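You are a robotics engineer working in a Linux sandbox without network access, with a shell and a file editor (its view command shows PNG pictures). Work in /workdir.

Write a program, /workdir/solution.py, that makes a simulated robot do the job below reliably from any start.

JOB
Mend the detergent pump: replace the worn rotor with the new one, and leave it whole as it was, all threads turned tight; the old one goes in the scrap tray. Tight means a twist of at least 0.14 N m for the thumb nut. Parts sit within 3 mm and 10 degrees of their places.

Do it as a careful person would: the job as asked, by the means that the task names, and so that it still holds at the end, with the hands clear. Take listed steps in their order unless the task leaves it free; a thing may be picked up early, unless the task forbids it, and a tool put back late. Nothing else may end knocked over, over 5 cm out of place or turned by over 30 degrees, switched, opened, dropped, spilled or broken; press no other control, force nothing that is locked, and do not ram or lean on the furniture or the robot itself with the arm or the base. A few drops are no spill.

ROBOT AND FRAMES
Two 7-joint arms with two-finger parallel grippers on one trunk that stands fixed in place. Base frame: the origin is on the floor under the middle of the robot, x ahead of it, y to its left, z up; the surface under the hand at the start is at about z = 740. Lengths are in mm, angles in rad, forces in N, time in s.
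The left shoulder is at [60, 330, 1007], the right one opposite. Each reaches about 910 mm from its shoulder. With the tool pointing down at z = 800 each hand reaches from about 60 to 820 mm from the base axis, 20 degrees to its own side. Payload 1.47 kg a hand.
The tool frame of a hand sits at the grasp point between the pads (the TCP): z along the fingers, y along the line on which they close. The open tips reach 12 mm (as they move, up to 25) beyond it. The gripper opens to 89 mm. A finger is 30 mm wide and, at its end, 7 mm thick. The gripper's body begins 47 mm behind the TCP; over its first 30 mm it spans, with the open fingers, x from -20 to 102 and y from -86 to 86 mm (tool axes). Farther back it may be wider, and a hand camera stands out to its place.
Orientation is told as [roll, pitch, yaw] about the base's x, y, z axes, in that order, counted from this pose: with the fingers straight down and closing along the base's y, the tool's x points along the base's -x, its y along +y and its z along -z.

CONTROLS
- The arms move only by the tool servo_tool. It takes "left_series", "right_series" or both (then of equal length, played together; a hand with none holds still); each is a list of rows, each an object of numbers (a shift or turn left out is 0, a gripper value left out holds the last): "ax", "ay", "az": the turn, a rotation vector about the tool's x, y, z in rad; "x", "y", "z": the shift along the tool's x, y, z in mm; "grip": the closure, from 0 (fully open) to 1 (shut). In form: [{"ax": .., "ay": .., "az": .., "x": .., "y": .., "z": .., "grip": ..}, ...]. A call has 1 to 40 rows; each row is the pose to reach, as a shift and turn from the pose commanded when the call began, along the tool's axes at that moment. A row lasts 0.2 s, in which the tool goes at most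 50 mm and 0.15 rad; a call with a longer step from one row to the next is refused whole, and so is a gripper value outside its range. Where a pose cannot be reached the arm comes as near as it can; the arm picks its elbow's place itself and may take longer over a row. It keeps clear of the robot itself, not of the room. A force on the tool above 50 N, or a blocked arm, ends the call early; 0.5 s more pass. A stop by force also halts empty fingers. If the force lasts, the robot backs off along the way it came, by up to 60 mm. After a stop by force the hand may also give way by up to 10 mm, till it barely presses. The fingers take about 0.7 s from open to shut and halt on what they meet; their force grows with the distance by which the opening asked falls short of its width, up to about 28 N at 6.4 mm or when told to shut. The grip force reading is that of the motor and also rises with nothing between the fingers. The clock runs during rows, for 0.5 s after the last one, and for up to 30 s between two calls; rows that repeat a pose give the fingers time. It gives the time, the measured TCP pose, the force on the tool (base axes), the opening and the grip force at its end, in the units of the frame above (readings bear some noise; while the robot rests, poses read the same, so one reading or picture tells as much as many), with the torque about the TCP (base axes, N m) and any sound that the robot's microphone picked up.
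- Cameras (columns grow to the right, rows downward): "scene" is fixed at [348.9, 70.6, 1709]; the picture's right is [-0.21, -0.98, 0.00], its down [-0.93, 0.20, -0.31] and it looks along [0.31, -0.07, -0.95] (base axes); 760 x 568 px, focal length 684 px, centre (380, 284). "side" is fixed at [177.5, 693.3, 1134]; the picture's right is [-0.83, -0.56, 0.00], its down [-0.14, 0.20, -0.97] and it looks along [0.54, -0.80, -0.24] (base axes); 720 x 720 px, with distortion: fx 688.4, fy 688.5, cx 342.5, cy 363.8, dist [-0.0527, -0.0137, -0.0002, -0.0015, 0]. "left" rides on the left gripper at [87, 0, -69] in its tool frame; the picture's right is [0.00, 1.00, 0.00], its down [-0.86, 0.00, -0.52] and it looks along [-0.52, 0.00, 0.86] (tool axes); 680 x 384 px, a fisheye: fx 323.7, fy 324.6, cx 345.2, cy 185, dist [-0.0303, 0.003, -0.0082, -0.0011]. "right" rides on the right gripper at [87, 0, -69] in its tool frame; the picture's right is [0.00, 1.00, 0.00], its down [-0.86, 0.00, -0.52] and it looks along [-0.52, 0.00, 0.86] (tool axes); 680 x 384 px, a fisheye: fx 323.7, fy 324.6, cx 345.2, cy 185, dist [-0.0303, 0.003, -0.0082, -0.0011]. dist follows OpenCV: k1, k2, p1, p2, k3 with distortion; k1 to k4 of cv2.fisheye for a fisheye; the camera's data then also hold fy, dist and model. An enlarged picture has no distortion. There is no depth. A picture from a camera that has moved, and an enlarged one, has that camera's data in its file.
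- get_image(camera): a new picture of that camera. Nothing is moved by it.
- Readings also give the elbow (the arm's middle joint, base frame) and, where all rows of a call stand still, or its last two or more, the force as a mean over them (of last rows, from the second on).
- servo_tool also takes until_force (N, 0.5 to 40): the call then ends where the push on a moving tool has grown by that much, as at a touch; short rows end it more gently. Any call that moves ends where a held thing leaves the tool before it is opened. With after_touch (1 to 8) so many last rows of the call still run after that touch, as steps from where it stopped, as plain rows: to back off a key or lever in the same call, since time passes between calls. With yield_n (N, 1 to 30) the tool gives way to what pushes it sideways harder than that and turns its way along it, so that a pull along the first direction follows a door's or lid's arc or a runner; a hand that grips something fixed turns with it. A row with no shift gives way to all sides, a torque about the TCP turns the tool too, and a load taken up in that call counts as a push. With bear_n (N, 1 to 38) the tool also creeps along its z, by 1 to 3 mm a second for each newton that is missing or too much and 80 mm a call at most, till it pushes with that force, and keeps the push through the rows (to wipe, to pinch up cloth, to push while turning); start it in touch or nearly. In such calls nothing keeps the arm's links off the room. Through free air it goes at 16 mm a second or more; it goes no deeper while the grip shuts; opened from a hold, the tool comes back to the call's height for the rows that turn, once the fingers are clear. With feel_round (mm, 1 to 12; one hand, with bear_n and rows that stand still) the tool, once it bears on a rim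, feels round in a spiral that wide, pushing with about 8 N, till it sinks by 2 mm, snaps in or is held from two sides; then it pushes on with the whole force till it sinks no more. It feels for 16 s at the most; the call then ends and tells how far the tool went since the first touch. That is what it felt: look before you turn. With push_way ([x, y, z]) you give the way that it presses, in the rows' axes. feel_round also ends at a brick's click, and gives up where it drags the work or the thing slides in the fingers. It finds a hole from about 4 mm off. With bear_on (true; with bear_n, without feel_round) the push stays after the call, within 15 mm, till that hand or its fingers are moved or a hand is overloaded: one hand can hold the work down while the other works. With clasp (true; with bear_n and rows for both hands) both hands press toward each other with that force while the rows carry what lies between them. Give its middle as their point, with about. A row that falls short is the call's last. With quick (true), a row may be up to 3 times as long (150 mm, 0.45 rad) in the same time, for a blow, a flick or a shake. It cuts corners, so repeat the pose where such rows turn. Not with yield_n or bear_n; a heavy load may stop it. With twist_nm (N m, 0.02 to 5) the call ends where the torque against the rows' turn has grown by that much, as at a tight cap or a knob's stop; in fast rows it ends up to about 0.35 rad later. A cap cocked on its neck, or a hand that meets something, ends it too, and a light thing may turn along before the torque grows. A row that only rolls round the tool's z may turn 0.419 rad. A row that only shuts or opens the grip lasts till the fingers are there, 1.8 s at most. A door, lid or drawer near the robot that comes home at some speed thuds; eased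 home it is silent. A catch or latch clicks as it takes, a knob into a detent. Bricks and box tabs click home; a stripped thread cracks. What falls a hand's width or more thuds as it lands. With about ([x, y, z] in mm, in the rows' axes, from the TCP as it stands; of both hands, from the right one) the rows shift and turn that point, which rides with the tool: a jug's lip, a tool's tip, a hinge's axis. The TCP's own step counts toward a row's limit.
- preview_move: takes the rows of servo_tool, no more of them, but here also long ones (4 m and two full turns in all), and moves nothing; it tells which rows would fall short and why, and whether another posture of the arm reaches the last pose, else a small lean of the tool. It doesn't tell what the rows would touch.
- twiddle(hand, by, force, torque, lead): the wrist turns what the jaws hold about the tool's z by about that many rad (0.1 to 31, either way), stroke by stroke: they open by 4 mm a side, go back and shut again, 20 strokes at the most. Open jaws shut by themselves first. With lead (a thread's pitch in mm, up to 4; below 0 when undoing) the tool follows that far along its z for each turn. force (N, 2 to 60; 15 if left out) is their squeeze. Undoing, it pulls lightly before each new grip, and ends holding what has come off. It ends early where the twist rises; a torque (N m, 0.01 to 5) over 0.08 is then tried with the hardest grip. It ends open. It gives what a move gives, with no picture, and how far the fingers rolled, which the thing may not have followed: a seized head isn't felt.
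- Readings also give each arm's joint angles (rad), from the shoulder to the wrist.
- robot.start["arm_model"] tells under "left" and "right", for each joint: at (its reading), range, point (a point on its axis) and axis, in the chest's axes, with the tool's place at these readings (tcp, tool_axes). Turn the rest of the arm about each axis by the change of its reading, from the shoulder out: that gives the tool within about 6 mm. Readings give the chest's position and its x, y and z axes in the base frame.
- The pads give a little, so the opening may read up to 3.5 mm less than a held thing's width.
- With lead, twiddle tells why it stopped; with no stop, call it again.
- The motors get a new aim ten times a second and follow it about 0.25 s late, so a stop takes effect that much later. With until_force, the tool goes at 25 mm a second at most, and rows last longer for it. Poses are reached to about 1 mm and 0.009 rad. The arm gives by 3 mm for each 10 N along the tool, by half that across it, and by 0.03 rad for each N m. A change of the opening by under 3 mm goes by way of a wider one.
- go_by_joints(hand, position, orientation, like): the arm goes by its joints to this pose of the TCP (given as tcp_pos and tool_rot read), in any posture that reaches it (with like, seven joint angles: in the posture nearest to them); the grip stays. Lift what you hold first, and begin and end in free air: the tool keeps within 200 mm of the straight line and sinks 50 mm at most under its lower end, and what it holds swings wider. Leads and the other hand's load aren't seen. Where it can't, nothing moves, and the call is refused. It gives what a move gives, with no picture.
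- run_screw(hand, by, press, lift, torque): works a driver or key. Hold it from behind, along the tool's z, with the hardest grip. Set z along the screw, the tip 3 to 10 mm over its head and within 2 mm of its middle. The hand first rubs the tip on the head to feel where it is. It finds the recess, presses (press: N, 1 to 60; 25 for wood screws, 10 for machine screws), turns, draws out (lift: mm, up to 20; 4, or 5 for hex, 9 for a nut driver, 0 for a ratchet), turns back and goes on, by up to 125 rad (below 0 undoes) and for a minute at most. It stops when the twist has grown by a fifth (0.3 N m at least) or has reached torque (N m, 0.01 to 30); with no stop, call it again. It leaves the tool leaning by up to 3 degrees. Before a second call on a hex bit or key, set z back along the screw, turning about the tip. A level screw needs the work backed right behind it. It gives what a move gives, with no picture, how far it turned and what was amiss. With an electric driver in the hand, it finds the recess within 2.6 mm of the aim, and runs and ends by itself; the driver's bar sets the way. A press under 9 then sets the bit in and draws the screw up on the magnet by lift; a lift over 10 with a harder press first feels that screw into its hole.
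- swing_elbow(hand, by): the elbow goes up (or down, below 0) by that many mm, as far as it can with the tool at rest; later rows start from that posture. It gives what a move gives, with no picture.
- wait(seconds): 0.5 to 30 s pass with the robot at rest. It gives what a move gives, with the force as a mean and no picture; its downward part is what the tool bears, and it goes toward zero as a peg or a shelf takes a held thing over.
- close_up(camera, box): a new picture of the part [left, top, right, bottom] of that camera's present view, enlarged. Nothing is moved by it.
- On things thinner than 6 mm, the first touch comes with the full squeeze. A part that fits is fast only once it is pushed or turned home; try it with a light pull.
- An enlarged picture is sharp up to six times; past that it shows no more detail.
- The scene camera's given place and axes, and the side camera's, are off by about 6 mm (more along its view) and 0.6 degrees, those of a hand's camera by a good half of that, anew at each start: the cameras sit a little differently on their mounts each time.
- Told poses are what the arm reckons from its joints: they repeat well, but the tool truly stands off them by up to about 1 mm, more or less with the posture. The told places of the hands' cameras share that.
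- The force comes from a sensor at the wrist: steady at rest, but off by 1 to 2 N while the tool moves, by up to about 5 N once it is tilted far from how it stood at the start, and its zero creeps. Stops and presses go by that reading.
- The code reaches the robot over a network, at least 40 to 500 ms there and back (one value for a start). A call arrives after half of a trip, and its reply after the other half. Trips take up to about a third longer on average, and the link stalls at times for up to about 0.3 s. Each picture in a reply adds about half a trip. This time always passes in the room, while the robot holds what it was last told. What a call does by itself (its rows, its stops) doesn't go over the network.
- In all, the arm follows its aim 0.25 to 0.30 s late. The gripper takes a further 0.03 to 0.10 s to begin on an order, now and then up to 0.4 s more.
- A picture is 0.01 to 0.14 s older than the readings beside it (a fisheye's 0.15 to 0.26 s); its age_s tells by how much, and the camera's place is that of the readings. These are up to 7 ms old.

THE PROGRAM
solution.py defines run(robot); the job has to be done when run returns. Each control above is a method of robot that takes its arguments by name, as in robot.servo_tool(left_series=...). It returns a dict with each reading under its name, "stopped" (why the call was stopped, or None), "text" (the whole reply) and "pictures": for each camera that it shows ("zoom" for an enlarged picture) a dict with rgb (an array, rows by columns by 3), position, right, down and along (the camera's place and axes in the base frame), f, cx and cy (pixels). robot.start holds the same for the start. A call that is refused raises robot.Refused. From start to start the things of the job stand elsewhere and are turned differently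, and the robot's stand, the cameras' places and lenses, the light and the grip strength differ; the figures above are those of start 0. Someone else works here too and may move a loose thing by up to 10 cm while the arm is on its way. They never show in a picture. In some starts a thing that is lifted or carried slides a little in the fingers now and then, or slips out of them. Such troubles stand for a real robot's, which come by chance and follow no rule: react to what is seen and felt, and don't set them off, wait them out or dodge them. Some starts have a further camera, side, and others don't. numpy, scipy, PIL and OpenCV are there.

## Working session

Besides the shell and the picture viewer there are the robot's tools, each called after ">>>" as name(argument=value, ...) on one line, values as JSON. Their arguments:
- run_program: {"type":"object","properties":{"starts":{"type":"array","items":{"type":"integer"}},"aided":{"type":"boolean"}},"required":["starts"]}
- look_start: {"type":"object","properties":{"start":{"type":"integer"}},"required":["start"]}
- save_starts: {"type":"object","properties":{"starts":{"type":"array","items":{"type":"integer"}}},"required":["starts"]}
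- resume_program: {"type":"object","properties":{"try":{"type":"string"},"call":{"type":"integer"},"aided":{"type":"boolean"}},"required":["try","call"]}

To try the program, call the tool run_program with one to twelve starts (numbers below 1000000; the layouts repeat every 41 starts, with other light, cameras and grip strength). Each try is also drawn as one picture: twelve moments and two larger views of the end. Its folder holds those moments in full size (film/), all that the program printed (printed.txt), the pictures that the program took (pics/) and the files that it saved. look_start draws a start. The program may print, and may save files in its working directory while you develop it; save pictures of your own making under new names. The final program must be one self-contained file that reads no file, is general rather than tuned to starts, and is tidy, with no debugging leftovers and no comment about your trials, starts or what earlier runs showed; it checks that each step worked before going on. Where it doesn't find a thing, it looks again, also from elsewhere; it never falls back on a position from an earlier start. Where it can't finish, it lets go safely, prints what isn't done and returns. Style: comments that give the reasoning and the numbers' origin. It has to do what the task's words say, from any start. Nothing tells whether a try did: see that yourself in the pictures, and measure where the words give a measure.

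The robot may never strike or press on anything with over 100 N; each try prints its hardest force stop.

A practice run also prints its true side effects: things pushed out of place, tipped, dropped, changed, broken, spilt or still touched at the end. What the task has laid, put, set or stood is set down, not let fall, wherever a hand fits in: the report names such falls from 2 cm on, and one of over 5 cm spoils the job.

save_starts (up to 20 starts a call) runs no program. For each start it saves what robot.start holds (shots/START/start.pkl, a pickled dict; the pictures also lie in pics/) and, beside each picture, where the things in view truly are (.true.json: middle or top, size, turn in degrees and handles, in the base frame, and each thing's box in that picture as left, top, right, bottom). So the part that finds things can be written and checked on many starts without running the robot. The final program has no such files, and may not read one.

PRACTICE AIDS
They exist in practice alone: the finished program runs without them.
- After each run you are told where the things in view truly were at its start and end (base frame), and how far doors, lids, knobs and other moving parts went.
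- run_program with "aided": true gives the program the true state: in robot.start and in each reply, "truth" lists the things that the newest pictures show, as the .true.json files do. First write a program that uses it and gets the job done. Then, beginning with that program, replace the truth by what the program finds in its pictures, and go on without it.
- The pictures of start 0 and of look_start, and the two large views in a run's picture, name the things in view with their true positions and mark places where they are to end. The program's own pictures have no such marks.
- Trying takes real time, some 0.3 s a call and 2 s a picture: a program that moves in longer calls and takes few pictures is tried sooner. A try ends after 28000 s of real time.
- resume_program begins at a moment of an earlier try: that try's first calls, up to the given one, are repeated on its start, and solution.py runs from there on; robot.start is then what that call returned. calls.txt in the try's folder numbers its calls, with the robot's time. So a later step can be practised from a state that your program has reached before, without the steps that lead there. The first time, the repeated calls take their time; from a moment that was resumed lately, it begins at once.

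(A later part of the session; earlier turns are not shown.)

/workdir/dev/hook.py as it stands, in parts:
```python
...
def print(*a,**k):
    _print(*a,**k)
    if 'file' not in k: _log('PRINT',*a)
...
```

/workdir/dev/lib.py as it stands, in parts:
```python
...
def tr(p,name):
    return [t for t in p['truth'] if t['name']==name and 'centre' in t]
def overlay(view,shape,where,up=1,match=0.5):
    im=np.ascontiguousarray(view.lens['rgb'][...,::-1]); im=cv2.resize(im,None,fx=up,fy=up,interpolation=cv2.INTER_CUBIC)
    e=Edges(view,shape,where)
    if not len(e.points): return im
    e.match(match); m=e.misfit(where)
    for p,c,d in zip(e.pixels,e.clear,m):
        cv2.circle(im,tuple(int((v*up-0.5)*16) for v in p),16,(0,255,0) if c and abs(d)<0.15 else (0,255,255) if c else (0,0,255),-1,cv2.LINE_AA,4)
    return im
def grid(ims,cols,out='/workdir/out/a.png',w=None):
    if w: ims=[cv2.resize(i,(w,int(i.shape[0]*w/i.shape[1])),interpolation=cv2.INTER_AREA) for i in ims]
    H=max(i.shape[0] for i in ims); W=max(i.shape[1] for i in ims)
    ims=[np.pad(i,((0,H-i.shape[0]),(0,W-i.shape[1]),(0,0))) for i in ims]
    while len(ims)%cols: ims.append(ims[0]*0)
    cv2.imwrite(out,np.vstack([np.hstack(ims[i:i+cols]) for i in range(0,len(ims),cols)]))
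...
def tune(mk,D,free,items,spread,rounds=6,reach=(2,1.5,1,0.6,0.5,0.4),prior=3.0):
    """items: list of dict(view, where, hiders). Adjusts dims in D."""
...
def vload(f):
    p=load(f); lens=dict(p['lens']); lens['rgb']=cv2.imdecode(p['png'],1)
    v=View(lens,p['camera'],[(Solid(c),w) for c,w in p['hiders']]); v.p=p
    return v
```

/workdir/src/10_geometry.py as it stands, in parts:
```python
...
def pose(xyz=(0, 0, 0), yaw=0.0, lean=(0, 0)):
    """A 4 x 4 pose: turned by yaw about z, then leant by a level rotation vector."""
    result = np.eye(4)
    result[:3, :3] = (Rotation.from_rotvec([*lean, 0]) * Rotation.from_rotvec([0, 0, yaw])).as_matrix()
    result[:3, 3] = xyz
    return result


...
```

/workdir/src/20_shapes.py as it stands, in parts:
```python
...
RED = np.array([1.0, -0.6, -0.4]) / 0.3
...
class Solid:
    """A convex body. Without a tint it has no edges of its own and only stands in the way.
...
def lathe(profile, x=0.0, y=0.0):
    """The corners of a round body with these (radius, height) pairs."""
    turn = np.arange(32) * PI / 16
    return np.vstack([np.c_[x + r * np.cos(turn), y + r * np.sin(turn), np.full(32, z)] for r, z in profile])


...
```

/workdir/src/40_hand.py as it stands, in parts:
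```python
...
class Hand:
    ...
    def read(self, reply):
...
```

```bash
cd /workdir && cat src/70_job.py; cat dev/hook.py dev/lib.py dev/ed.py dev/build.sh
```

```text
# ---------------------------------------------------------------- the job

TRIES = 7
# The nuts must take 0.14 N m. The wrist reads a twist to about 0.05 N m, and the fingers slip round
# the nut at about 0.45 N m, so the aim lies between.
TIGHT = 0.21


class Job(Bench):

    def persist(self, step, *arguments):
        """Does a step, again and again if need be; each try begins with empty hands in free air."""
        for attempt in range(TRIES):
            try:
                if attempt:
                    self.free_hands()
                return step(*arguments)
            except Mishap as mishap:
                print(f"{mishap}; trying again")
        raise Stuck("too many tries failed")

    def free_hands(self):
        for hand in self.hands:
            if hand.parked:
                continue
            if hand.load:
                hand.feel([0, 0, 20], 12, step=2.5)
                self.set_down(hand, [hand])
            else:
                if 5 < hand.opening < 34:
                    hand.grip(hand.opening + 9)
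                hand.rise(max(self.level + 130 - hand.aim[2, 3], 5))

    def on_pump(self, x, height):
        return self.pump @ pose([x, 0, height])

    def survey(self):
        self.measure_pump()
        for part, x, height in (*zip(self.nuts, STUDS, [NUT_SEAT] * 2), (self.cover, 0, COVER_SEAT), (self.worn, 0, ROTOR_SEAT)):
            part.at(self.on_pump(x, height), self.on_pump(x, height))

    def find_loose(self):
        """The job isn't begun before the new rotor and the tray are known to be there."""
        for part in (self.new, self.tray):
            if not part.seen:
                self.hunt(part)

    # ------------------------------------------------------------ threads

    def at_nut(self, hand, nut, yaw=None):
        return self.upright(hand, carry(nut.where, [0, 0, nut.tips + finger_reach(nut.width)]), yaw)

    def reach_nut(self, hand, nut, way):
        """Brings the open fingers round a nut on its stud, and measures how high it sits."""
        yaw = hand.heading(nut.where[:3, 3]) + PI + way * 2.2
        self.travel(hand, above(self.at_nut(hand, nut, yaw), 24), 32)
        self.measure_nut(hand, nut)
        if hand.feel(self.at_nut(hand, nut)[:3, 3] - hand.aim[:3, 3], 5, step=2):
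            raise Mishap("the fingers met something on their way to the nut")

    def measure_nut(self, hand, nut):
        """How high over the table a nut's foot is on its stud, by a picture."""
        view = hand.look(nut.middle(), 24)
        stud = nut.seat[:2, 3]
        tried = [fit(view, NUT[:1], pose([*stud, self.level + height]), [0.15, 0.15, 3, 0, 0, 0])
                 for height in np.arange(NUT_SEAT, NUT_FREE + 1, 2)]
        where, quality = max(tried, key=lambda found: found[1])
        if quality < 0.6:
            nut.seen, nut.seat = False, None
            raise Mishap("the nut is not on its stud")
        nut.where = pose([*stud, where[2, 3]], yaw_of(self.pump))
        return where[2, 3] - self.level

    def regrip(self, hand, nut, way):
        """Opens, winds the wrist back for a stroke that way (1 tightens), and shuts on the nut.

        The fingers open only 4 mm a side, as they pass close by the cover's knob.
        """
        hand.roll(hand.sign * hand.wrist - way * WRIST_STOP, first=[{"grip": 1 - 30 / FULLY_OPEN}])
        hand.through([self.at_nut(hand, nut, yaw_of(hand.aim @ DOWN))])
        hand.grip(0)
        if abs(hand.opening - nut.width) > 2.5:
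            raise Mishap("the fingers missed the nut")

    def turn(self, hand, nut, by, **options):
        """Turns the gripped nut, and keeps count of its height on the thread."""
        before = hand.wrist
        stopped = hand.roll(by, **options)
        nut.where = above(nut.where, hand.sign * (hand.wrist - before) / (2 * PI) * PITCH)
        nut.where[2, 3] = np.clip(nut.where[2, 3], self.level + NUT_SEAT, self.level + NUT_FREE)
        return stopped

    def undo(self, hand, nut):
        """Unscrews a nut till a light pull lifts it; ends holding it over its stud."""
        self.reach_nut(hand, nut, -1)
        for _ in range(14):
            self.regrip(hand, nut, -1)
            if self.turn(hand, nut, -2 * WRIST_STOP):
                raise Mishap("the hand was stopped while undoing the nut")
            if nut.where[2, 3] > self.level + NUT_FREE - 1.2:
                hand.held = inverse(hand.tool) @ nut.where
                if not hand.feel([0, 0, 4], 5):
                    break
        else:
            raise Mishap("the nut doesn't come off")
        hand.held[:3, :3] = DOWN[:3, :3]
        hand.load = nut
        self.lift_off(hand, 10)

    def tighten(self, nut):
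        if nut.seat is None:
            self.fit_nut(nut)
        hand = self.use(self.worker)
        self.reach_nut(hand, nut, 1)
        zero = hand.moment[2]
        for stroke in range(20):
            if not stroke or hand.sign * hand.wrist < 1 - WRIST_STOP:
                self.regrip(hand, nut, 1)
            if self.turn(hand, nut, hand.sign * hand.wrist + WRIST_STOP, twist_nm=0.12) and self.snug(hand, nut, zero):
                break
        else:
            raise Mishap("the nut doesn't get tight")
        hand.grip(30)
        hand.rise(24)
        if self.measure_nut(hand, nut) > NUT_SEAT + 1.5:
            raise Mishap("the nut is tight before it is down on the cover")

    def snug(self, hand, nut, zero):
        """Turns on in short steps while the nut resists; whether it got tight before the wrist ran out.

        Once down, it gains about 0.07 N m in each step. The twist is read as a step ends, since the
        stiff wrist soon unwinds at rest, and two steps running must show it.
        """
        twists = []
        while hand.sign * hand.wrist > -WRIST_STOP - 0.1:
            self.turn(hand, nut, 0.08)
            twists.append(hand.moment[2] - zero)
            if len(twists) > 1 and min(twists[-2:]) >= TIGHT:
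                return True
            if len(twists) > 2 and max(twists[-3:]) < 0.06:
                break
        return False

    # ------------------------------------------------------------ taking apart

    def lift_off(self, hand, by):
        """Draws the load straight up off its seat, and no harder than a free part needs."""
        part = hand.load
        seat, part.seat = part.seat, None
        if hand.feel([0, 0, by], 14, step=2):
            hand.load = None
            part.at(part.where, seat)
            raise Mishap(f"the {part.name} is stuck")

    def take_off(self, part):
        """Has a part off the pump and on the table."""
        hand = self.use(self.worker)
        if part.seat is None:
            return None if part.seen else self.hunt(part)
        if part.round:
            self.undo(hand, part)
        else:
            self.pick(hand, part, True)
            self.lift_off(hand, STUD_TOP - COVER_SEAT + 3)
        self.set_down(hand, [hand])

    def drop_pose(self, hand):
        """The tool's pose that stands the held rotor in the tray; pitched outward if the tray is far."""
        middle = carry(self.tray.where, [0, 0, TRAY_FLOOR])
        toward = unit(np.r_[hand.shoulder[:2] - middle[:2], 0])
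        for pitch in (0, 0.2, 0.35, 0.5, 0.62):
            turns = [PI] if pitch else sorted(np.linspace(0.8, 2 * PI - 0.8, 7), key=lambda turn: abs(turn - hand.turn()))
            for nearer in (0, 12):
                for turn in turns:
                    tool = self.standing(hand, middle + nearer * toward, turn, pitch)
                    corners = carry(inverse(self.tray.where) @ tool @ hand.held, self.worn.corners)
                    fits = (abs(corners[:, :2]) < np.array(TRAY_INSIDE) - 7).all()
                    if fits and hand.reaches(tool) and self.overlap(hand, [above(tool, 4)], 28, 3)[0] <= 0.5:
                        return tool
        return None

    def in_tray(self, part):
        return (abs(carry(inverse(self.tray.where), part.middle())[:2]) < TRAY_INSIDE).all()

    def scrap(self):
        """Has the worn rotor in the tray."""
        worn, hand = self.worn, self.use(self.worker)
        for part in (self.tray, worn):
            if not part.seen:
                self.hunt(part)
        if self.in_tray(worn):
            return
        self.take(worn, hand)
        if worn.seat is not None:
            # The shaft is square, so the new rotor must go on turned just as this one was.
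            self.shaft = pose(worn.seat[:3, 3], yaw_of(worn.where))
            self.lift_off(hand, SHAFT_TOP - ROTOR_SEAT + 3)
        if self.drop_pose(hand) is None:
            self.set_down(hand, self.hands)
            hand = self.helper
            self.take(worn, hand)
        for look in (True, False):
            tool = self.drop_pose(hand)
            if tool is None:
                self.tray.seen = False
                raise Mishap("the tray is out of reach")
            if look:
                self.travel(hand, above(tool, 34))
                self.spot(hand, self.tray, 14)
                self.check_hold(hand)
        hand.move(above(tool, 34))
        if hand.feel([0, 0, -28], 5, step=3):
            self.tray.seen = False
            raise Mishap("the hand met something on its way into the tray")
        self.lower(hand, tool)
        worn.where = above(worn.where, TRAY_FLOOR)
        hand.rise(35)
        self.spot(hand, worn, 12)
        self.spot(hand, self.tray, 8)
        if not self.in_tray(worn):
            raise Mishap("the worn rotor is not in the tray")

    # ------------------------------------------------------------ putting together

    def put_on(self, part, seat, rim):
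        """Takes a part and sets it on its seat; rim is how far over that it must find its hole."""
        hand = self.worker
        self.take(part, hand)
        self.travel(hand, self.holding_at(hand, above(seat, rim + 10)))
        for _ in range(3):
            if not self.check_hold(hand) or tilt_of(hand.held @ DOWN) > 0.2 or abs(hand.held[0, 3]) > 7:
                raise Mishap(f"the {part.name} has slid too far in the fingers")
            hand.move(self.holding_at(hand, above(seat, rim + 3)))
            hand.feel([0, 0, -rim - 7], 4)
            if self.short_of(hand, seat) > 2.5:
                hand.send([{}] * 3, bear_n=6, feel_round=4)
            if self.short_of(hand, seat) < 2.5:
                self.let_go(hand, seat)
                return None if part.round else self.check_seat(hand, part)
            hand.feel([0, 0, rim + 10 - self.short_of(hand, seat)], 14, step=2)
        raise Mishap(f"the {part.name} doesn't go on")

    def check_seat(self, hand, part):
        """Makes sure by a picture that a part sits as the task asks: within 3 mm and 10 degrees."""
        view = hand.look(part.middle(), part.radius + 10)
        where, quality = fit(view, part.shape_anywhere, part.seat, [0.5, 0.5, 2, 0.02, 0.02, 0.05])
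        off = inverse(part.seat) @ where
        if quality < 0.5 or np.linalg.norm(off[:3, 3]) > 3 or max(tilt_of(off), abs(yaw_of(off))) > 0.17:
            part.seen, part.seat = False, None
            raise Mishap(f"the {part.name} is not seated")

    def short_of(self, hand, seat):
        return (hand.tool @ hand.held)[2, 3] - seat[2, 3]

    def fit_rotor(self):
        self.put_on(self.new, self.shaft, SHAFT_TOP - ROTOR_SEAT)

    def fit_cover(self):
        self.put_on(self.cover, self.on_pump(0, COVER_SEAT), STUD_TOP - COVER_SEAT)

    def fit_nut(self, nut):
        self.put_on(nut, self.on_pump(STUDS[self.nuts.index(nut)], NUT_FREE), STUD_TOP - NUT_FREE)

    def withdraw(self):
        for hand in self.hands:
            self.park(hand)

    def steps(self):
        return [("measure the pump", self.survey),
                ("find the new rotor and the tray", self.find_loose),
                ("take off the first nut", self.take_off, self.nuts[0]),
                ("take off the second nut", self.take_off, self.nuts[1]),
                ("take off the cover", self.take_off, self.cover),
                ("put the worn rotor in the scrap tray", self.scrap),
                ("fit the new rotor", self.fit_rotor),
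                ("fit the cover", self.fit_cover),
                ("fit and tighten the first nut", self.tighten, self.nuts[0]),
                ("fit and tighten the second nut", self.tighten, self.nuts[1]),
                ("draw the hands back", self.withdraw)]


def run(robot):
    job = Job(robot)
    steps = job.steps()
    try:
        while steps:
            job.persist(*steps[0][1:])
            steps.pop(0)
        print("The pump is mended.")
    except (Stuck, robot.Refused) as why:
        print(f"Stopped, as {why}. Not done: " + "; ".join(step[0] for step in steps) + ".")
        try:
            job.persist(job.free_hands)
            job.withdraw()
        except (Mishap, Stuck, robot.Refused) as why:
            print(f"The hands could not be cleared, as {why}.")


# ======== development hooks
import pickle as _pk, sys as _sys, traceback as _tb
np.set_printoptions(suppress=True,precision=2,linewidth=170)
_S=dict(t=0,n=0,calls=0,truth=[],job=None)
_logf=open('log.txt','w')
def _log(*a): print('%6.1f c%d'%(_S['t'],_S['calls']),*a,file=_logf,flush=True)
_print=print
def print(*a,**k):
    _print(*a,**k)
    if 'file' not in k: _log('PRINT',*a)
def _yt(w): return '%s y%.1f t%.1f'%(w[:3,3].round(1),np.degrees(yaw_of(w)),np.degrees(tilt_of(w)))
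def _tr(name,near):
    ts=[t for t in _S['truth'] if 'centre' in t and t['name']=={'cover':'pump cover'}.get(name,name)]
    if not ts: return ''
    t=min(ts,key=lambda t:gap(t['centre'],near)); return '| T %s z%s y%s t%s'%(t['centre'][:2],t['foot_top_z'][0],t['yaw'],t['tilt'])
class _Robot:
    def __init__(s,r): s.r=r; s.start=r.start; s.Refused=r.Refused
    def __getattr__(s,k):
        f=getattr(s.r,k)
        def g(**kw):
            rep=f(**kw); _S['calls']+=1; _S['t']=rep.get('t',_S['t'])
            if rep.get('truth'): _S['truth']=rep['truth']
            if k=='servo_tool':
                side='left' if 'left_series' in kw else 'right'; o={a:b for a,b in kw.items() if 'series' not in a}
                ex=[l for l in rep['text'].split('\n') if not l.startswith(('right_','chest','t:','left_','left joints','right joints','stopped'))]
                _log('   .',side[0],len(kw[side+'_series']),o or '',rep[side+'_tcp_pos'],'j',np.round(rep[side+'_joint angles'],2),'w',rep[side+'_gripper_width'],'F',rep[side+'_force'],'M',rep[side+'_moment'],(rep['stopped'] or '')[:160],' '.join(ex)[:200])
            if k=='go_by_joints': _log('GO',kw['hand'],rep[kw['hand']+'_joint angles'])
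            return rep
        return g
_fit=fit
def fit(view,shape,guess,spread,*a,**k):
    w,q=_fit(view,shape,guess,spread,*a,**k); _S['last']=(view,shape,w,q)
    if _S.get('view') is not view:
        _S['view']=view; _S['n']+=1
        lens={k2:(v if k2!='rgb' else None) for k2,v in view.lens.items()}
        _pk.dump(dict(lens=lens,png=cv2.imencode('.png',view.lens['rgb'])[1],camera=view.camera,hiders=[(s.corners,w2) for s,w2 in view.hiders],guess=guess,by=_sys._getframe(1).f_code.co_name,truth=_S['truth']),open('v%03d.pkl'%_S['n'],'wb'))
    _log('  fit v%03d'%_S['n'],_sys._getframe(1).f_code.co_name,'q%.2f'%q,_yt(w),'moved',(w[:3,3]-guess[:3,3]))
    return w,q
def _wrap(cls,name,after):
    f=getattr(cls,name)
    def g(s,*a,**k):
        r=f(s,*a,**k); after(s,r,*a,**k); return r
    setattr(cls,name,g)
_wrap(Bench,'spot',lambda s,r,h,p,span:_log('SPOT',p.name,_yt(p.where),_tr(p.name,p.where[:3,3])))
_wrap(Bench,'hunt',lambda s,r,p:_log('HUNT',p.name,_yt(p.where),_tr(p.name,p.where[:3,3])))
_wrap(Bench,'check_hold',lambda s,r,h:_log('HOLD',h.load.name,_yt(DOWN@h.held),'at',_yt(h.tool@h.held),_tr(h.load.name,h.tool[:3,3])))
_wrap(Bench,'measure_pump',lambda s,r:_log('PUMP',_yt(s.pump),_tr('cover',s.pump[:3,3]),'mount',s.worker.mount[:3,3],'leaflet',s.leaflet is not None and _yt(s.leaflet)))
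_wrap(Job,'measure_nut',lambda s,r,h,n:_log('NUT %.2f'%r,_tr(n.name,n.where[:3,3])))
_persist=Job.persist
def _p(s,step,*a):
    _log('STEP',step.__name__,[getattr(x,'name',x) for x in a]); _S['job']=s
    return _persist(s,step,*a)
Job.persist=_p
_run=run
def run(robot):
    try: _run(_Robot(robot))
    except Exception: _log(_tb.format_exc()); raise
    _print('t',_S['t'],'views',_S['n'])
_snug=Job.snug
def _s(s,h,n,z):
    tw=[]; f=h.read
    def rd(rep): f(rep); tw.append((round(h.moment[2]-z,2),h.opening))
    h.read=rd
    try: r=_snug(s,h,n,z)
    finally: del h.read
    _log('SNUG',r,'zero',z,'j7',h.wrist,' '.join('%.2f/%.1f'%t for t in tw)); return r
Job.snug=_s
_Mi=Mishap.__init__
def _mi(s,*a):
    _Mi(s,*a); _log('MISHAP',*a,[(t['name'],t['centre'],t['yaw'],t['tilt']) for t in _S['truth'] if 'centre' in t and t['name']!='leaflet'])
Mishap.__init__=_mi
import glob,pickle,os,sys
for f in sorted(glob.glob('/workdir/src/*.py')): exec(compile(open(f).read(),f,'exec'))
np.set_printoptions(suppress=True,precision=2,linewidth=150)
def load(f): return pickle.load(open(f,'rb'))
def tr(p,name):
    return [t for t in p['truth'] if t['name']==name and 'centre' in t]
def overlay(view,shape,where,up=1,match=0.5):
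    im=np.ascontiguousarray(view.lens['rgb'][...,::-1]); im=cv2.resize(im,None,fx=up,fy=up,interpolation=cv2.INTER_CUBIC)
    e=Edges(view,shape,where)
    if not len(e.points): return im
    e.match(match); m=e.misfit(where)
    for p,c,d in zip(e.pixels,e.clear,m):
        cv2.circle(im,tuple(int((v*up-0.5)*16) for v in p),16,(0,255,0) if c and abs(d)<0.15 else (0,255,255) if c else (0,0,255),-1,cv2.LINE_AA,4)
    return im
def grid(ims,cols,out='/workdir/out/a.png',w=None):
    if w: ims=[cv2.resize(i,(w,int(i.shape[0]*w/i.shape[1])),interpolation=cv2.INTER_AREA) for i in ims]
    H=max(i.shape[0] for i in ims); W=max(i.shape[1] for i in ims)
    ims=[np.pad(i,((0,H-i.shape[0]),(0,W-i.shape[1]),(0,0))) for i in ims]
    while len(ims)%cols: ims.append(ims[0]*0)
    cv2.imwrite(out,np.vstack([np.hstack(ims[i:i+cols]) for i in range(0,len(ims),cols)]))
from scipy.spatial import cKDTree
def tune(mk,D,free,items,spread,rounds=6,reach=(2,1.5,1,0.6,0.5,0.4),prior=3.0):
    """items: list of dict(view, where, hiders). Adjusts dims in D."""
    for it in range(rounds):
        rc=reach[min(it,len(reach)-1)]
        S=mk(D); SS=[mk({**D,k:D[k]+0.1}) for k in free]
        H=np.eye(len(free))/prior**2*0.01; g=np.zeros(len(free)); tot=[]
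        for I in items:
            v=I['view']; hid=I.get('hiders',()); sp=np.array(I.get('spread',spread),float)
            w,q=fit(v,S,I['where'],sp,reach=rc); I['where']=w; I['q']=q
            e=Edges(v,S,w); e.match(rc); r=e.misfit(w); ok=e.clear
            def mis(S2,w2):
                e2=Edges(v,S2,w2,spacing=0.5)
                key=lambda px,n,t:np.c_[px,n*30,t*30]
                d,j=cKDTree(key(e2.pixels,e2.outward,e2.tints)).query(key(e.pixels,e.outward,e.tints))
                out=((e.found-e2.pixels[j])*e2.outward[j]).sum(1)/e.scale
                return out
            r0=mis(S,w); J=np.stack([np.clip((mis(S2,w)-r0)/0.1,-2,2) for S2 in SS],1)
            P=np.stack([(e.misfit(w@nudge(np.eye(6)[i]*sp[i]*1e-2))-r)/1e-2 for i in range(6) if sp[i]>0],1)
            wt=e.weight/np.sqrt(1+((r)/max(0.35*rc,0.12))**2)
            J*=wt[:,None]; P*=wt[:,None]; rr=r*wt
            A=P@np.linalg.solve(P.T@P+np.eye(P.shape[1])*0.06,P.T)
            J2=J-A@J; H+=J.T@J2; g+=J2.T@rr; tot+=list(r[ok])
        st=-np.linalg.solve(H,g)
        for k,s in zip(free,st): D[k]=round(float(D[k]+np.clip(s,-1.5,1.5)),2)
        print(it,'mad %.3f'%np.median(np.abs(tot)),'q %.2f'%np.mean([I['q'] for I in items]),{k:D[k] for k in free},flush=True)
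    return D

def tool_of(p):
    T=np.eye(4); T[:3,:3]=p['R']; T[:3,3]=p['tcp']; return T
_a=np.arctan2(0.517,0.856); M0=np.eye(4); M0[:3,:3]=np.array([[0,1,0],[-np.cos(_a),0,-np.sin(_a)],[-np.sin(_a),0,np.cos(_a)]]).T; M0[:3,3]=[86.5,0,-68.6]
def vload(f):
    p=load(f); lens=dict(p['lens']); lens['rgb']=cv2.imdecode(p['png'],1)
    v=View(lens,p['camera'],[(Solid(c),w) for c,w in p['hiders']]); v.p=p
    return v
def sub(f,a,b):
    f='/workdir/src/'+f if '/' not in f else f
    s=open(f).read(); assert s.count(a)==1,(f,a[:60],s.count(a)); open(f,'w').write(s.replace(a,b))
def between(f,a,b,new):
    f='/workdir/src/'+f if '/' not in f else f
    s=open(f).read(); assert s.count(a)==1,(f,a,s.count(a)); i=s.index(a); j=s.index(b,i+1) if b else len(s); open(f,'w').write(s[:i]+new+s[j:])
#!/bin/bash
cd /workdir
if [ "$1" = final ]; then cat src/*.py > solution.py; else cat src/*.py dev/hook.py $1 > solution.py; fi
python -m py_compile solution.py && wc -l solution.py
```

View /workdir/start0/pics/000_scene.png

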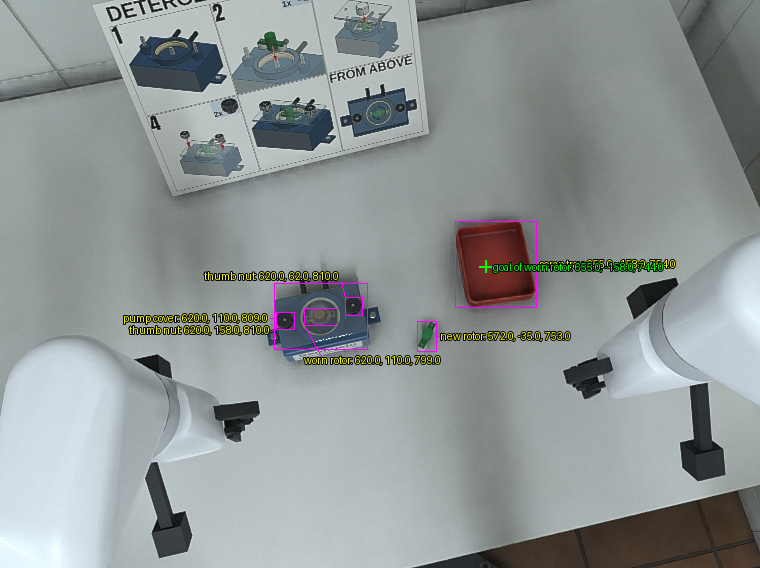

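```bash
cd /workdir && ls; ls runs | tr '\n' ' '; ls runs/017_start2 | head -20; nproc; free -g | head -2; cat dev/t8.py; cat dev/x1.py; cat dev/summ.py
```

```text
__pycache__
dev
out
pics
runs
shots
solution.py
src
start0
002_start0 003_start0 004_start0 005_start0 006_start0 006_start6 007_start0 008_start0 009_start0 010_start0 011_start10 011_start11 011_start12 011_start13 011_start2 011_start3 011_start4 011_start5 011_start6 011_start7 011_start8 011_start9 012_start0 013_start0 014_start1 014_start12 014_start7 015_start1 015_start2 016_start2 017_start10 017_start11 017_start13 017_start14 017_start15 017_start2 017_start3 017_start4 017_start5 017_start6 017_start8 017_start9 calls.txt
film
film.png
log.txt
pics
printed.txt
solution.py
v001.pkl
v002.pkl
v003.pkl
v004.pkl
v005.pkl
v006.pkl
v007.pkl
v008.pkl
v009.pkl
v010.pkl
v011.pkl
v012.pkl
v013.pkl
2
               total        used        free      shared  buff/cache   available
Mem:               3           0           3           0           0           3
exec(open('/workdir/dev/lib.py').read())
ims=[]
C=cover_shape(True)
for f,S,sp,r in (('017_start2/v006',TRAY,[2,2,1,.005,.005,.1],5),('017_start2/v016',TRAY,[2,2,1,.005,.005,.1],5),('017_start13/v013',TRAY,[2,2,1,.02,.02,.1],2),('017_start11/v026',C,[0.5, 0.5, 2, 0.02, 0.02, 0.05],1.5),('017_start8/v029',C,[0.5, 0.5, 2, 0.02, 0.02, 0.05],1.5),('017_start11/v018',rotor_shape(GREEN),[1.5,1.5,1,0.005,0.005,0.05],1.5)):
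    v=vload('runs/%s.pkl'%f)
    w,q=fit(v,S,v.p['guess'],sp,r); print(f,q,w[:3,3],np.degrees(tilt_of(w)))
    ims.append(overlay(v,S,w,match=0.6))
grid(ims,3,w=620)
def run(robot):
    robot=_Robot(robot); j=Job(robot)
    for h in j.hands:
        def go(x,y,z,turn=PI,pitch=0):
            t=h.tool_at(np.r_[x,y*h.sign,z,turn,0,0])@pitched(pitch)
            try: h.move(t)
            except Mishap as m: pass
        go(320,480,990); go(670,210,900); go(797,-7,900,PI,0.5); go(670,210,900); go(320,480,990)
        t=h.tool_at(np.r_[420,420*h.sign,990,PI,0,0])
        rep=robot.go_by_joints(hand=h.side,position=[float(v) for v in t[:3,3]],orientation=[0,0,float(wrap(yaw_of(t@DOWN)))],like=[-0.5,0.3,0.3,2.0,0,1.5,0])
        h.read(rep); h.aim=h.tool; _log('GO',rep[h.side+'_joint angles'],rep[h.side+'_elbow'],rep['text'][-300:])
        go(670,210,900); go(797,-7,900,PI,0.5); go(670,210,900); go(320,480,990); go(390,260,850); go(797,-7,900,PI,0.5);  go(400,0,850); go(600,-150,850); go(320,480,990)
import json,pickle,sys,glob,os
import numpy as np, cv2
S=sorted(int(os.path.basename(p)) for p in glob.glob('shots/*'))
for s in S:
    d=pickle.load(open(f'shots/{s}/start.pkl','rb'))
    t=json.load(open(f'shots/{s}/pics/000_scene.true.json'))['things']
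    print(s,list(d['pictures']),d['left_tcp_pos'],d['right_tcp_pos'],d['chest position'],d['pictures']['scene']['position'],d['pictures']['scene']['f'])
    for x in t:
        if 'centre' in x: print('     ',x['name'],x['centre'],x['size'],x['yaw'],x['foot_top_z'])
```

```bash
cd /workdir && for s in 2 3 4 5 6 8 9 10 11 13 14 15; do echo "== $s"; grep -B1 -E 'SPOT scrap|HUNT scrap' runs/017_start$s/log.txt | grep -v '^--' | grep -v '   \. ' | cut -c1-170; done
```

```text
== 2
  59.6 c31   fit v007 recognise q0.96 [788.5 -46.1 739.1] y54.6 t0.4 moved [ 7.33  7.18 -0.17]
  59.6 c31 HUNT scrap tray [788.5 -46.1 739.3] y54.6 t0.4 
 315.6 c151   fit v018 recognise q0.96 [800.3 -46.5 739.7] y144.9 t0.2 moved [3.67 2.09 0.43]
 315.6 c151 HUNT scrap tray [800.3 -46.5 739.3] y144.9 t0.2 
 348.2 c169   fit v023 recognise q0.82 [800.8 -22.2 735.1] y53.9 t2.3 moved [ 4.52  0.46 -4.24]
 348.2 c169 HUNT scrap tray [800.8 -22.2 739.3] y53.9 t2.3 | T [799.0, -25.0] z740.0 y-125.0 t0
 362.7 c177   fit v026 spot q0.71 [798.2 -24.2 739.3] y54.6 t2.3 moved [-0.58  0.07  0.  ]
 362.7 c177 SPOT scrap tray [798.2 -24.2 739.3] y54.6 t2.3 | T [799.0, -25.0] z740.0 y-125.0 t0
 375.8 c187   fit v029 spot q0.80 [798.5 -24.1 739.3] y54.7 t2.3 moved [0.33 0.1  0.  ]
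 375.8 c187 SPOT scrap tray [798.5 -24.1 739.3] y54.7 t2.3 | T [799.0, -25.0] z740.0 y-125.0 t0
== 3
  36.5 c24   fit v006 recognise q0.85 [565.8 -12.4 738.6] y109.6 t1.3 moved [ 1.08  1.6  -1.32]
  36.5 c24 HUNT scrap tray [565.8 -12.4 739.9] y109.6 t1.3 
 254.5 c132   fit v015 recognise q0.75 [565.6 -10.4 741. ] y110.2 t1.1 moved [-0.3   1.21  1.07]
 254.5 c132 HUNT scrap tray [565.6 -10.4 739.9] y110.2 t1.1 | T [565.0, -11.0] z740.0 y-70.0 t0
 278.8 c150   fit v020 recognise q0.76 [565.7 -10.7 740.6] y110.2 t1.1 moved [-0.3   1.44  0.75]
 278.8 c150 HUNT scrap tray [565.7 -10.7 739.9] y110.2 t1.1 | T [565.0, -11.0] z740.0 y-70.0 t0
 295.6 c164   fit v025 spot q0.63 [564.  -11.6 739.9] y110.0 t1.1 moved [-0.73  0.1   0.  ]
 295.6 c164 SPOT scrap tray [564.  -11.6 739.9] y110.0 t1.1 | T [565.0, -11.0] z740.0 y-70.0 t0
 312.5 c179   fit v029 recognise q0.69 [566.1 -10.5 741.6] y109.9 t0.9 moved [-1.09  0.86  1.66]
 312.5 c179 HUNT scrap tray [566.1 -10.5 739.9] y109.9 t0.9 | T [565.0, -11.0] z740.0 y-70.0 t0
== 4
  40.0 c24   fit v006 recognise q0.94 [686.9  38.3 738.8] y154.1 t1.4 moved [-1.19 -1.13 -0.66]
  40.0 c24 HUNT scrap tray [686.9  38.3 739.5] y154.1 t1.4 
 276.8 c125   fit v013 spot q0.78 [686.1  39.9 739.5] y154.0 t1.4 moved [ 0.24 -0.45  0.  ]
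 276.8 c125 SPOT scrap tray [686.1  39.9 739.5] y154.0 t1.4 | T [687.0, 40.0] z740.0 y154.0 t0
 290.7 c135   fit v016 spot q0.80 [686.3  40.  739.5] y154.0 t1.4 moved [0.17 0.09 0.  ]
 290.7 c135 SPOT scrap tray [686.3  40.  739.5] y154.0 t1.4 | T [687.0, 40.0] z740.0 y154.0 t0
== 5
  44.2 c24   fit v006 recognise q0.78 [ 734.7 -116.6  736. ] y68.2 t0.5 moved [-0.6  -1.19 -3.73]
  44.2 c24 HUNT scrap tray [ 734.7 -116.6  739.7] y68.2 t0.5 
 306.6 c126   fit v013 spot q1.00 [ 735.5 -116.1  739.7] y67.9 t0.5 moved [-0.16  0.44  0.  ]
 306.6 c126 SPOT scrap tray [ 735.5 -116.1  739.7] y67.9 t0.5 | T [736.0, -116.0] z740.0 y-112.0 t0
 322.8 c136   fit v016 spot q1.00 [ 735.9 -115.9  739.7] y68.0 t0.5 moved [0.32 0.28 0.  ]
 322.8 c136 SPOT scrap tray [ 735.9 -115.9  739.7] y68.0 t0.5 | T [736.0, -116.0] z740.0 y-112.0 t0
== 6
  36.2 c24   fit v006 recognise q0.87 [ 640.9 -136.9  739.1] y108.5 t0.6 moved [ 0.77  1.3  -1.39]
  36.2 c24 HUNT scrap tray [ 640.9 -136.9  740.5] y108.5 t0.6 
 277.3 c131   fit v013 spot q0.81 [ 636.4 -135.4  740.5] y107.8 t0.6 moved [-0.51  0.46  0.  ]
 277.3 c131 SPOT scrap tray [ 636.4 -135.4  740.5] y107.8 t0.6 | T [636.0, -135.0] z740.0 y-72.0 t0
 290.1 c141   fit v016 spot q0.84 [ 636.2 -135.8  740.5] y107.7 t0.6 moved [-0.23 -0.4   0.  ]
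 290.1 c141 SPOT scrap tray [ 636.2 -135.8  740.5] y107.7 t0.6 | T [636.0, -135.0] z740.0 y-72.0 t0
== 8
  37.5 c24   fit v006 recognise q0.88 [ 577.6 -116.1  734.2] y91.4 t1.9 moved [ 2.99 -2.37 -6.11]
  37.5 c24 HUNT scrap tray [ 577.6 -116.1  740.3] y91.4 t1.9 
 285.3 c135   fit v015 recognise q0.82 [ 576.4 -117.7  740.1] y90.8 t0.7 moved [-1.03  1.2  -0.18]
 285.3 c135 HUNT scrap tray [ 576.4 -117.7  740.3] y90.8 t0.7 | T [575.0, -118.0] z740.0 y-89.0 t0
 296.8 c143   fit v018 spot q0.58 [ 575.8 -116.7  740.3] y91.2 t0.7 moved [ 0.44 -0.07  0.  ]
 296.8 c143 SPOT scrap tray [ 575.8 -116.7  740.3] y91.2 t0.7 | T [575.0, -118.0] z740.0 y-89.0 t0
 310.1 c153   fit v021 spot q0.60 [ 575.9 -116.8  740.3] y90.9 t0.7 moved [ 0.07 -0.09  0.  ]
 310.1 c153 SPOT scrap tray [ 575.9 -116.8  740.3] y90.9 t0.7 | T [575.0, -118.0] z740.0 y-89.0 t0
== 9
  35.6 c24   fit v006 recognise q0.92 [765.3 -12.9 742. ] y40.8 t0.4 moved [-0.97 -0.91  1.84]
  35.6 c24 HUNT scrap tray [765.3 -12.9 740.2] y40.8 t0.4 
 252.8 c125   fit v013 spot q0.99 [764.  -11.1 740.2] y40.8 t0.4 moved [-0.28 -0.22  0.  ]
 252.8 c125 SPOT scrap tray [764.  -11.1 740.2] y40.8 t0.4 | T [763.0, -12.0] z740.0 y-139.0 t0
 265.0 c135   fit v016 spot q1.00 [763.6 -11.8 740.2] y40.7 t0.4 moved [-0.4   0.32  0.  ]
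 265.0 c135 SPOT scrap tray [763.6 -11.8 740.2] y40.7 t0.4 | T [763.0, -12.0] z740.0 y-139.0 t0
== 10
  43.1 c24   fit v006 recognise q0.93 [616.3 -34.2 739.9] y95.6 t1.0 moved [0.08 1.2  0.34]
  43.1 c24 HUNT scrap tray [616.3 -34.2 739.6] y95.6 t1.0 
 296.4 c125   fit v013 spot q0.77 [613.7 -34.1 739.6] y95.3 t1.0 moved [-0.59  0.15  0.  ]
 296.4 c125 SPOT scrap tray [613.7 -34.1 739.6] y95.3 t1.0 | T [614.0, -33.0] z740.0 y-85.0 t0
 311.9 c135   fit v016 spot q0.88 [613.8 -33.9 739.6] y95.4 t1.0 moved [0.15 0.15 0.  ]
 311.9 c135 SPOT scrap tray [613.8 -33.9 739.6] y95.4 t1.0 | T [614.0, -33.0] z740.0 y-85.0 t0
== 11
  38.5 c24   fit v006 recognise q0.88 [665.6 -48.1 739.1] y14.0 t0.2 moved [-1.31  1.38 -1.09]
  38.5 c24 HUNT scrap tray [665.6 -48.1 740.2] y14.0 t0.2 
 260.2 c124   fit v013 spot q0.68 [666.7 -48.8 740.2] y14.2 t0.2 moved [0.12 0.3  0.  ]
 260.2 c124 SPOT scrap tray [666.7 -48.8 740.2] y14.2 t0.2 | T [667.0, -48.0] z740.0 y14.0 t0
 272.8 c134   fit v016 spot q0.64 [667.6 -50.  740.2] y14.1 t0.2 moved [ 0.87 -0.16  0.  ]
 272.8 c134 SPOT scrap tray [667.6 -50.  740.2] y14.1 t0.2 | T [667.0, -48.0] z740.0 y14.0 t0
== 13
  41.8 c24   fit v006 recognise q0.81 [559.8   3.3 735.3] y126.8 t1.0 moved [-0.61  0.3  -4.15]
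  41.8 c24 HUNT scrap tray [559.8   3.3 739.4] y126.8 t1.0 
 289.9 c125   fit v013 spot q0.57 [557.7   1.8 739.4] y127.5 t1.0 moved [-0.11  0.48  0.  ]
 289.9 c125 SPOT scrap tray [557.7   1.8 739.4] y127.5 t1.0 | T [559.0, 2.0] z740.0 y-53.0 t0
 304.7 c135   fit v016 spot q0.57 [557.9   1.8 739.4] y127.3 t1.0 moved [0.22 0.06 0.  ]
 304.7 c135 SPOT scrap tray [557.9   1.8 739.4] y127.3 t1.0 | T [559.0, 2.0] z740.0 y-53.0 t0
== 14
  40.5 c24   fit v006 recognise q0.78 [ 683.  -189.1  738.2] y95.2 t3.0 moved [ 0.06 -2.41 -1.67]
  40.5 c24 HUNT scrap tray [ 683.  -189.1  739.9] y95.2 t3.0 
 265.9 c124   fit v013 spot q0.70 [ 681.3 -187.4  739.9] y94.6 t3.0 moved [-0.69 -0.28  0.  ]
 265.9 c124 SPOT scrap tray [ 681.3 -187.4  739.9] y94.6 t3.0 | T [682.0, -187.0] z740.0 y95.0 t0
 279.5 c134   fit v016 spot q0.70 [ 681.1 -187.6  739.9] y94.5 t3.0 moved [-0.21 -0.15  0.  ]
 279.5 c134 SPOT scrap tray [ 681.1 -187.6  739.9] y94.5 t3.0 | T [682.0, -187.0] z740.0 y95.0 t0
== 15
  40.5 c24   fit v006 recognise q0.81 [792.6  30.8 738.4] y80.3 t0.3 moved [-0.95 -1.58 -1.32]
  40.5 c24 HUNT scrap tray [792.6  30.8 739.7] y80.3 t0.3 
 271.8 c124   fit v013 spot q0.94 [788.7  31.  739.7] y80.1 t0.3 moved [0.09 0.24 0.  ]
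 271.8 c124 SPOT scrap tray [788.7  31.  739.7] y80.1 t0.3 | T [789.0, 31.0] z740.0 y80.0 t0
 285.6 c134   fit v016 spot q0.86 [789.   31.3 739.7] y80.1 t0.3 moved [0.38 0.29 0.  ]
 285.6 c134 SPOT scrap tray [789.   31.3 739.7] y80.1 t0.3 | T [789.0, 31.0] z740.0 y80.0 t0
```

```bash
cd /workdir && cat > dev/t10.py <<'E'
exec(open('/workdir/dev/lib.py').read())
items=[]
for s,vs in {3:[25,29],4:[13,16],5:[13,16],6:[13,16],8:[15,18,21],9:[13],10:[13,16],11:[13,16],13:[13,16],14:[13,16],15:[13]}.items():
    for n in vs:
        v=vload('runs/017_start%d/v%03d.pkl'%(s,n)); t=tr(v.p,'scrap tray')[0]
        items.append(dict(view=v,where=pose([*t['centre'][:2],740],np.radians(t['yaw']))))
def mk(D):
    return [Solid(np.vstack([lathe([(D['r']-D['b'], D['z0']), (D['r'], D['z1'])], x*(D['x']-D['r']), y*(D['y']-D['r'])) for x in (-1,1) for y in (-1,1)]), RED)]
D=dict(x=60,y=50,r=10,b=0,z0=1,z1=27.5)
D=tune(mk,D,['x','y','r','b','z1'],items,[2,2,0.5,0.002,0.002,0.05],rounds=6,reach=(3,2,1.5,1,1,0.8))
print([round(I['q'],2) for I in items])
grid([overlay(I['view'],mk(D),I['where'],match=0.8) for I in items[::3][:6]],3,w=620)
E
python dev/t10.py
```

```text
0 mad 0.158 q 0.87 {'x': 60.55, 'y': 50.47, 'r': 10.2, 'b': 0.56, 'z1': 26.0}
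1 mad 0.095 q 0.91 {'x': 60.48, 'y': 50.4, 'r': 10.19, 'b': 0.79, 'z1': 26.13}
2 mad 0.082 q 0.92 {'x': 60.39, 'y': 50.32, 'r': 10.16, 'b': 0.95, 'z1': 26.34}
3 mad 0.074 q 0.92 {'x': 60.35, 'y': 50.28, 'r': 10.14, 'b': 1.02, 'z1': 26.42}
4 mad 0.069 q 0.92 {'x': 60.34, 'y': 50.27, 'r': 10.15, 'b': 1.07, 'z1': 26.45}
5 mad 0.066 q 0.92 {'x': 60.35, 'y': 50.28, 'r': 10.15, 'b': 1.08, 'z1': 26.42}
[0.92, 0.99, 0.76, 0.75, 1.0, 1.0, 1.0, 1.0, 1.0, 0.87, 0.87, 0.99, 0.95, 0.96, 0.83, 0.9, 0.8, 0.81, 1.0, 1.0, 0.93]
```

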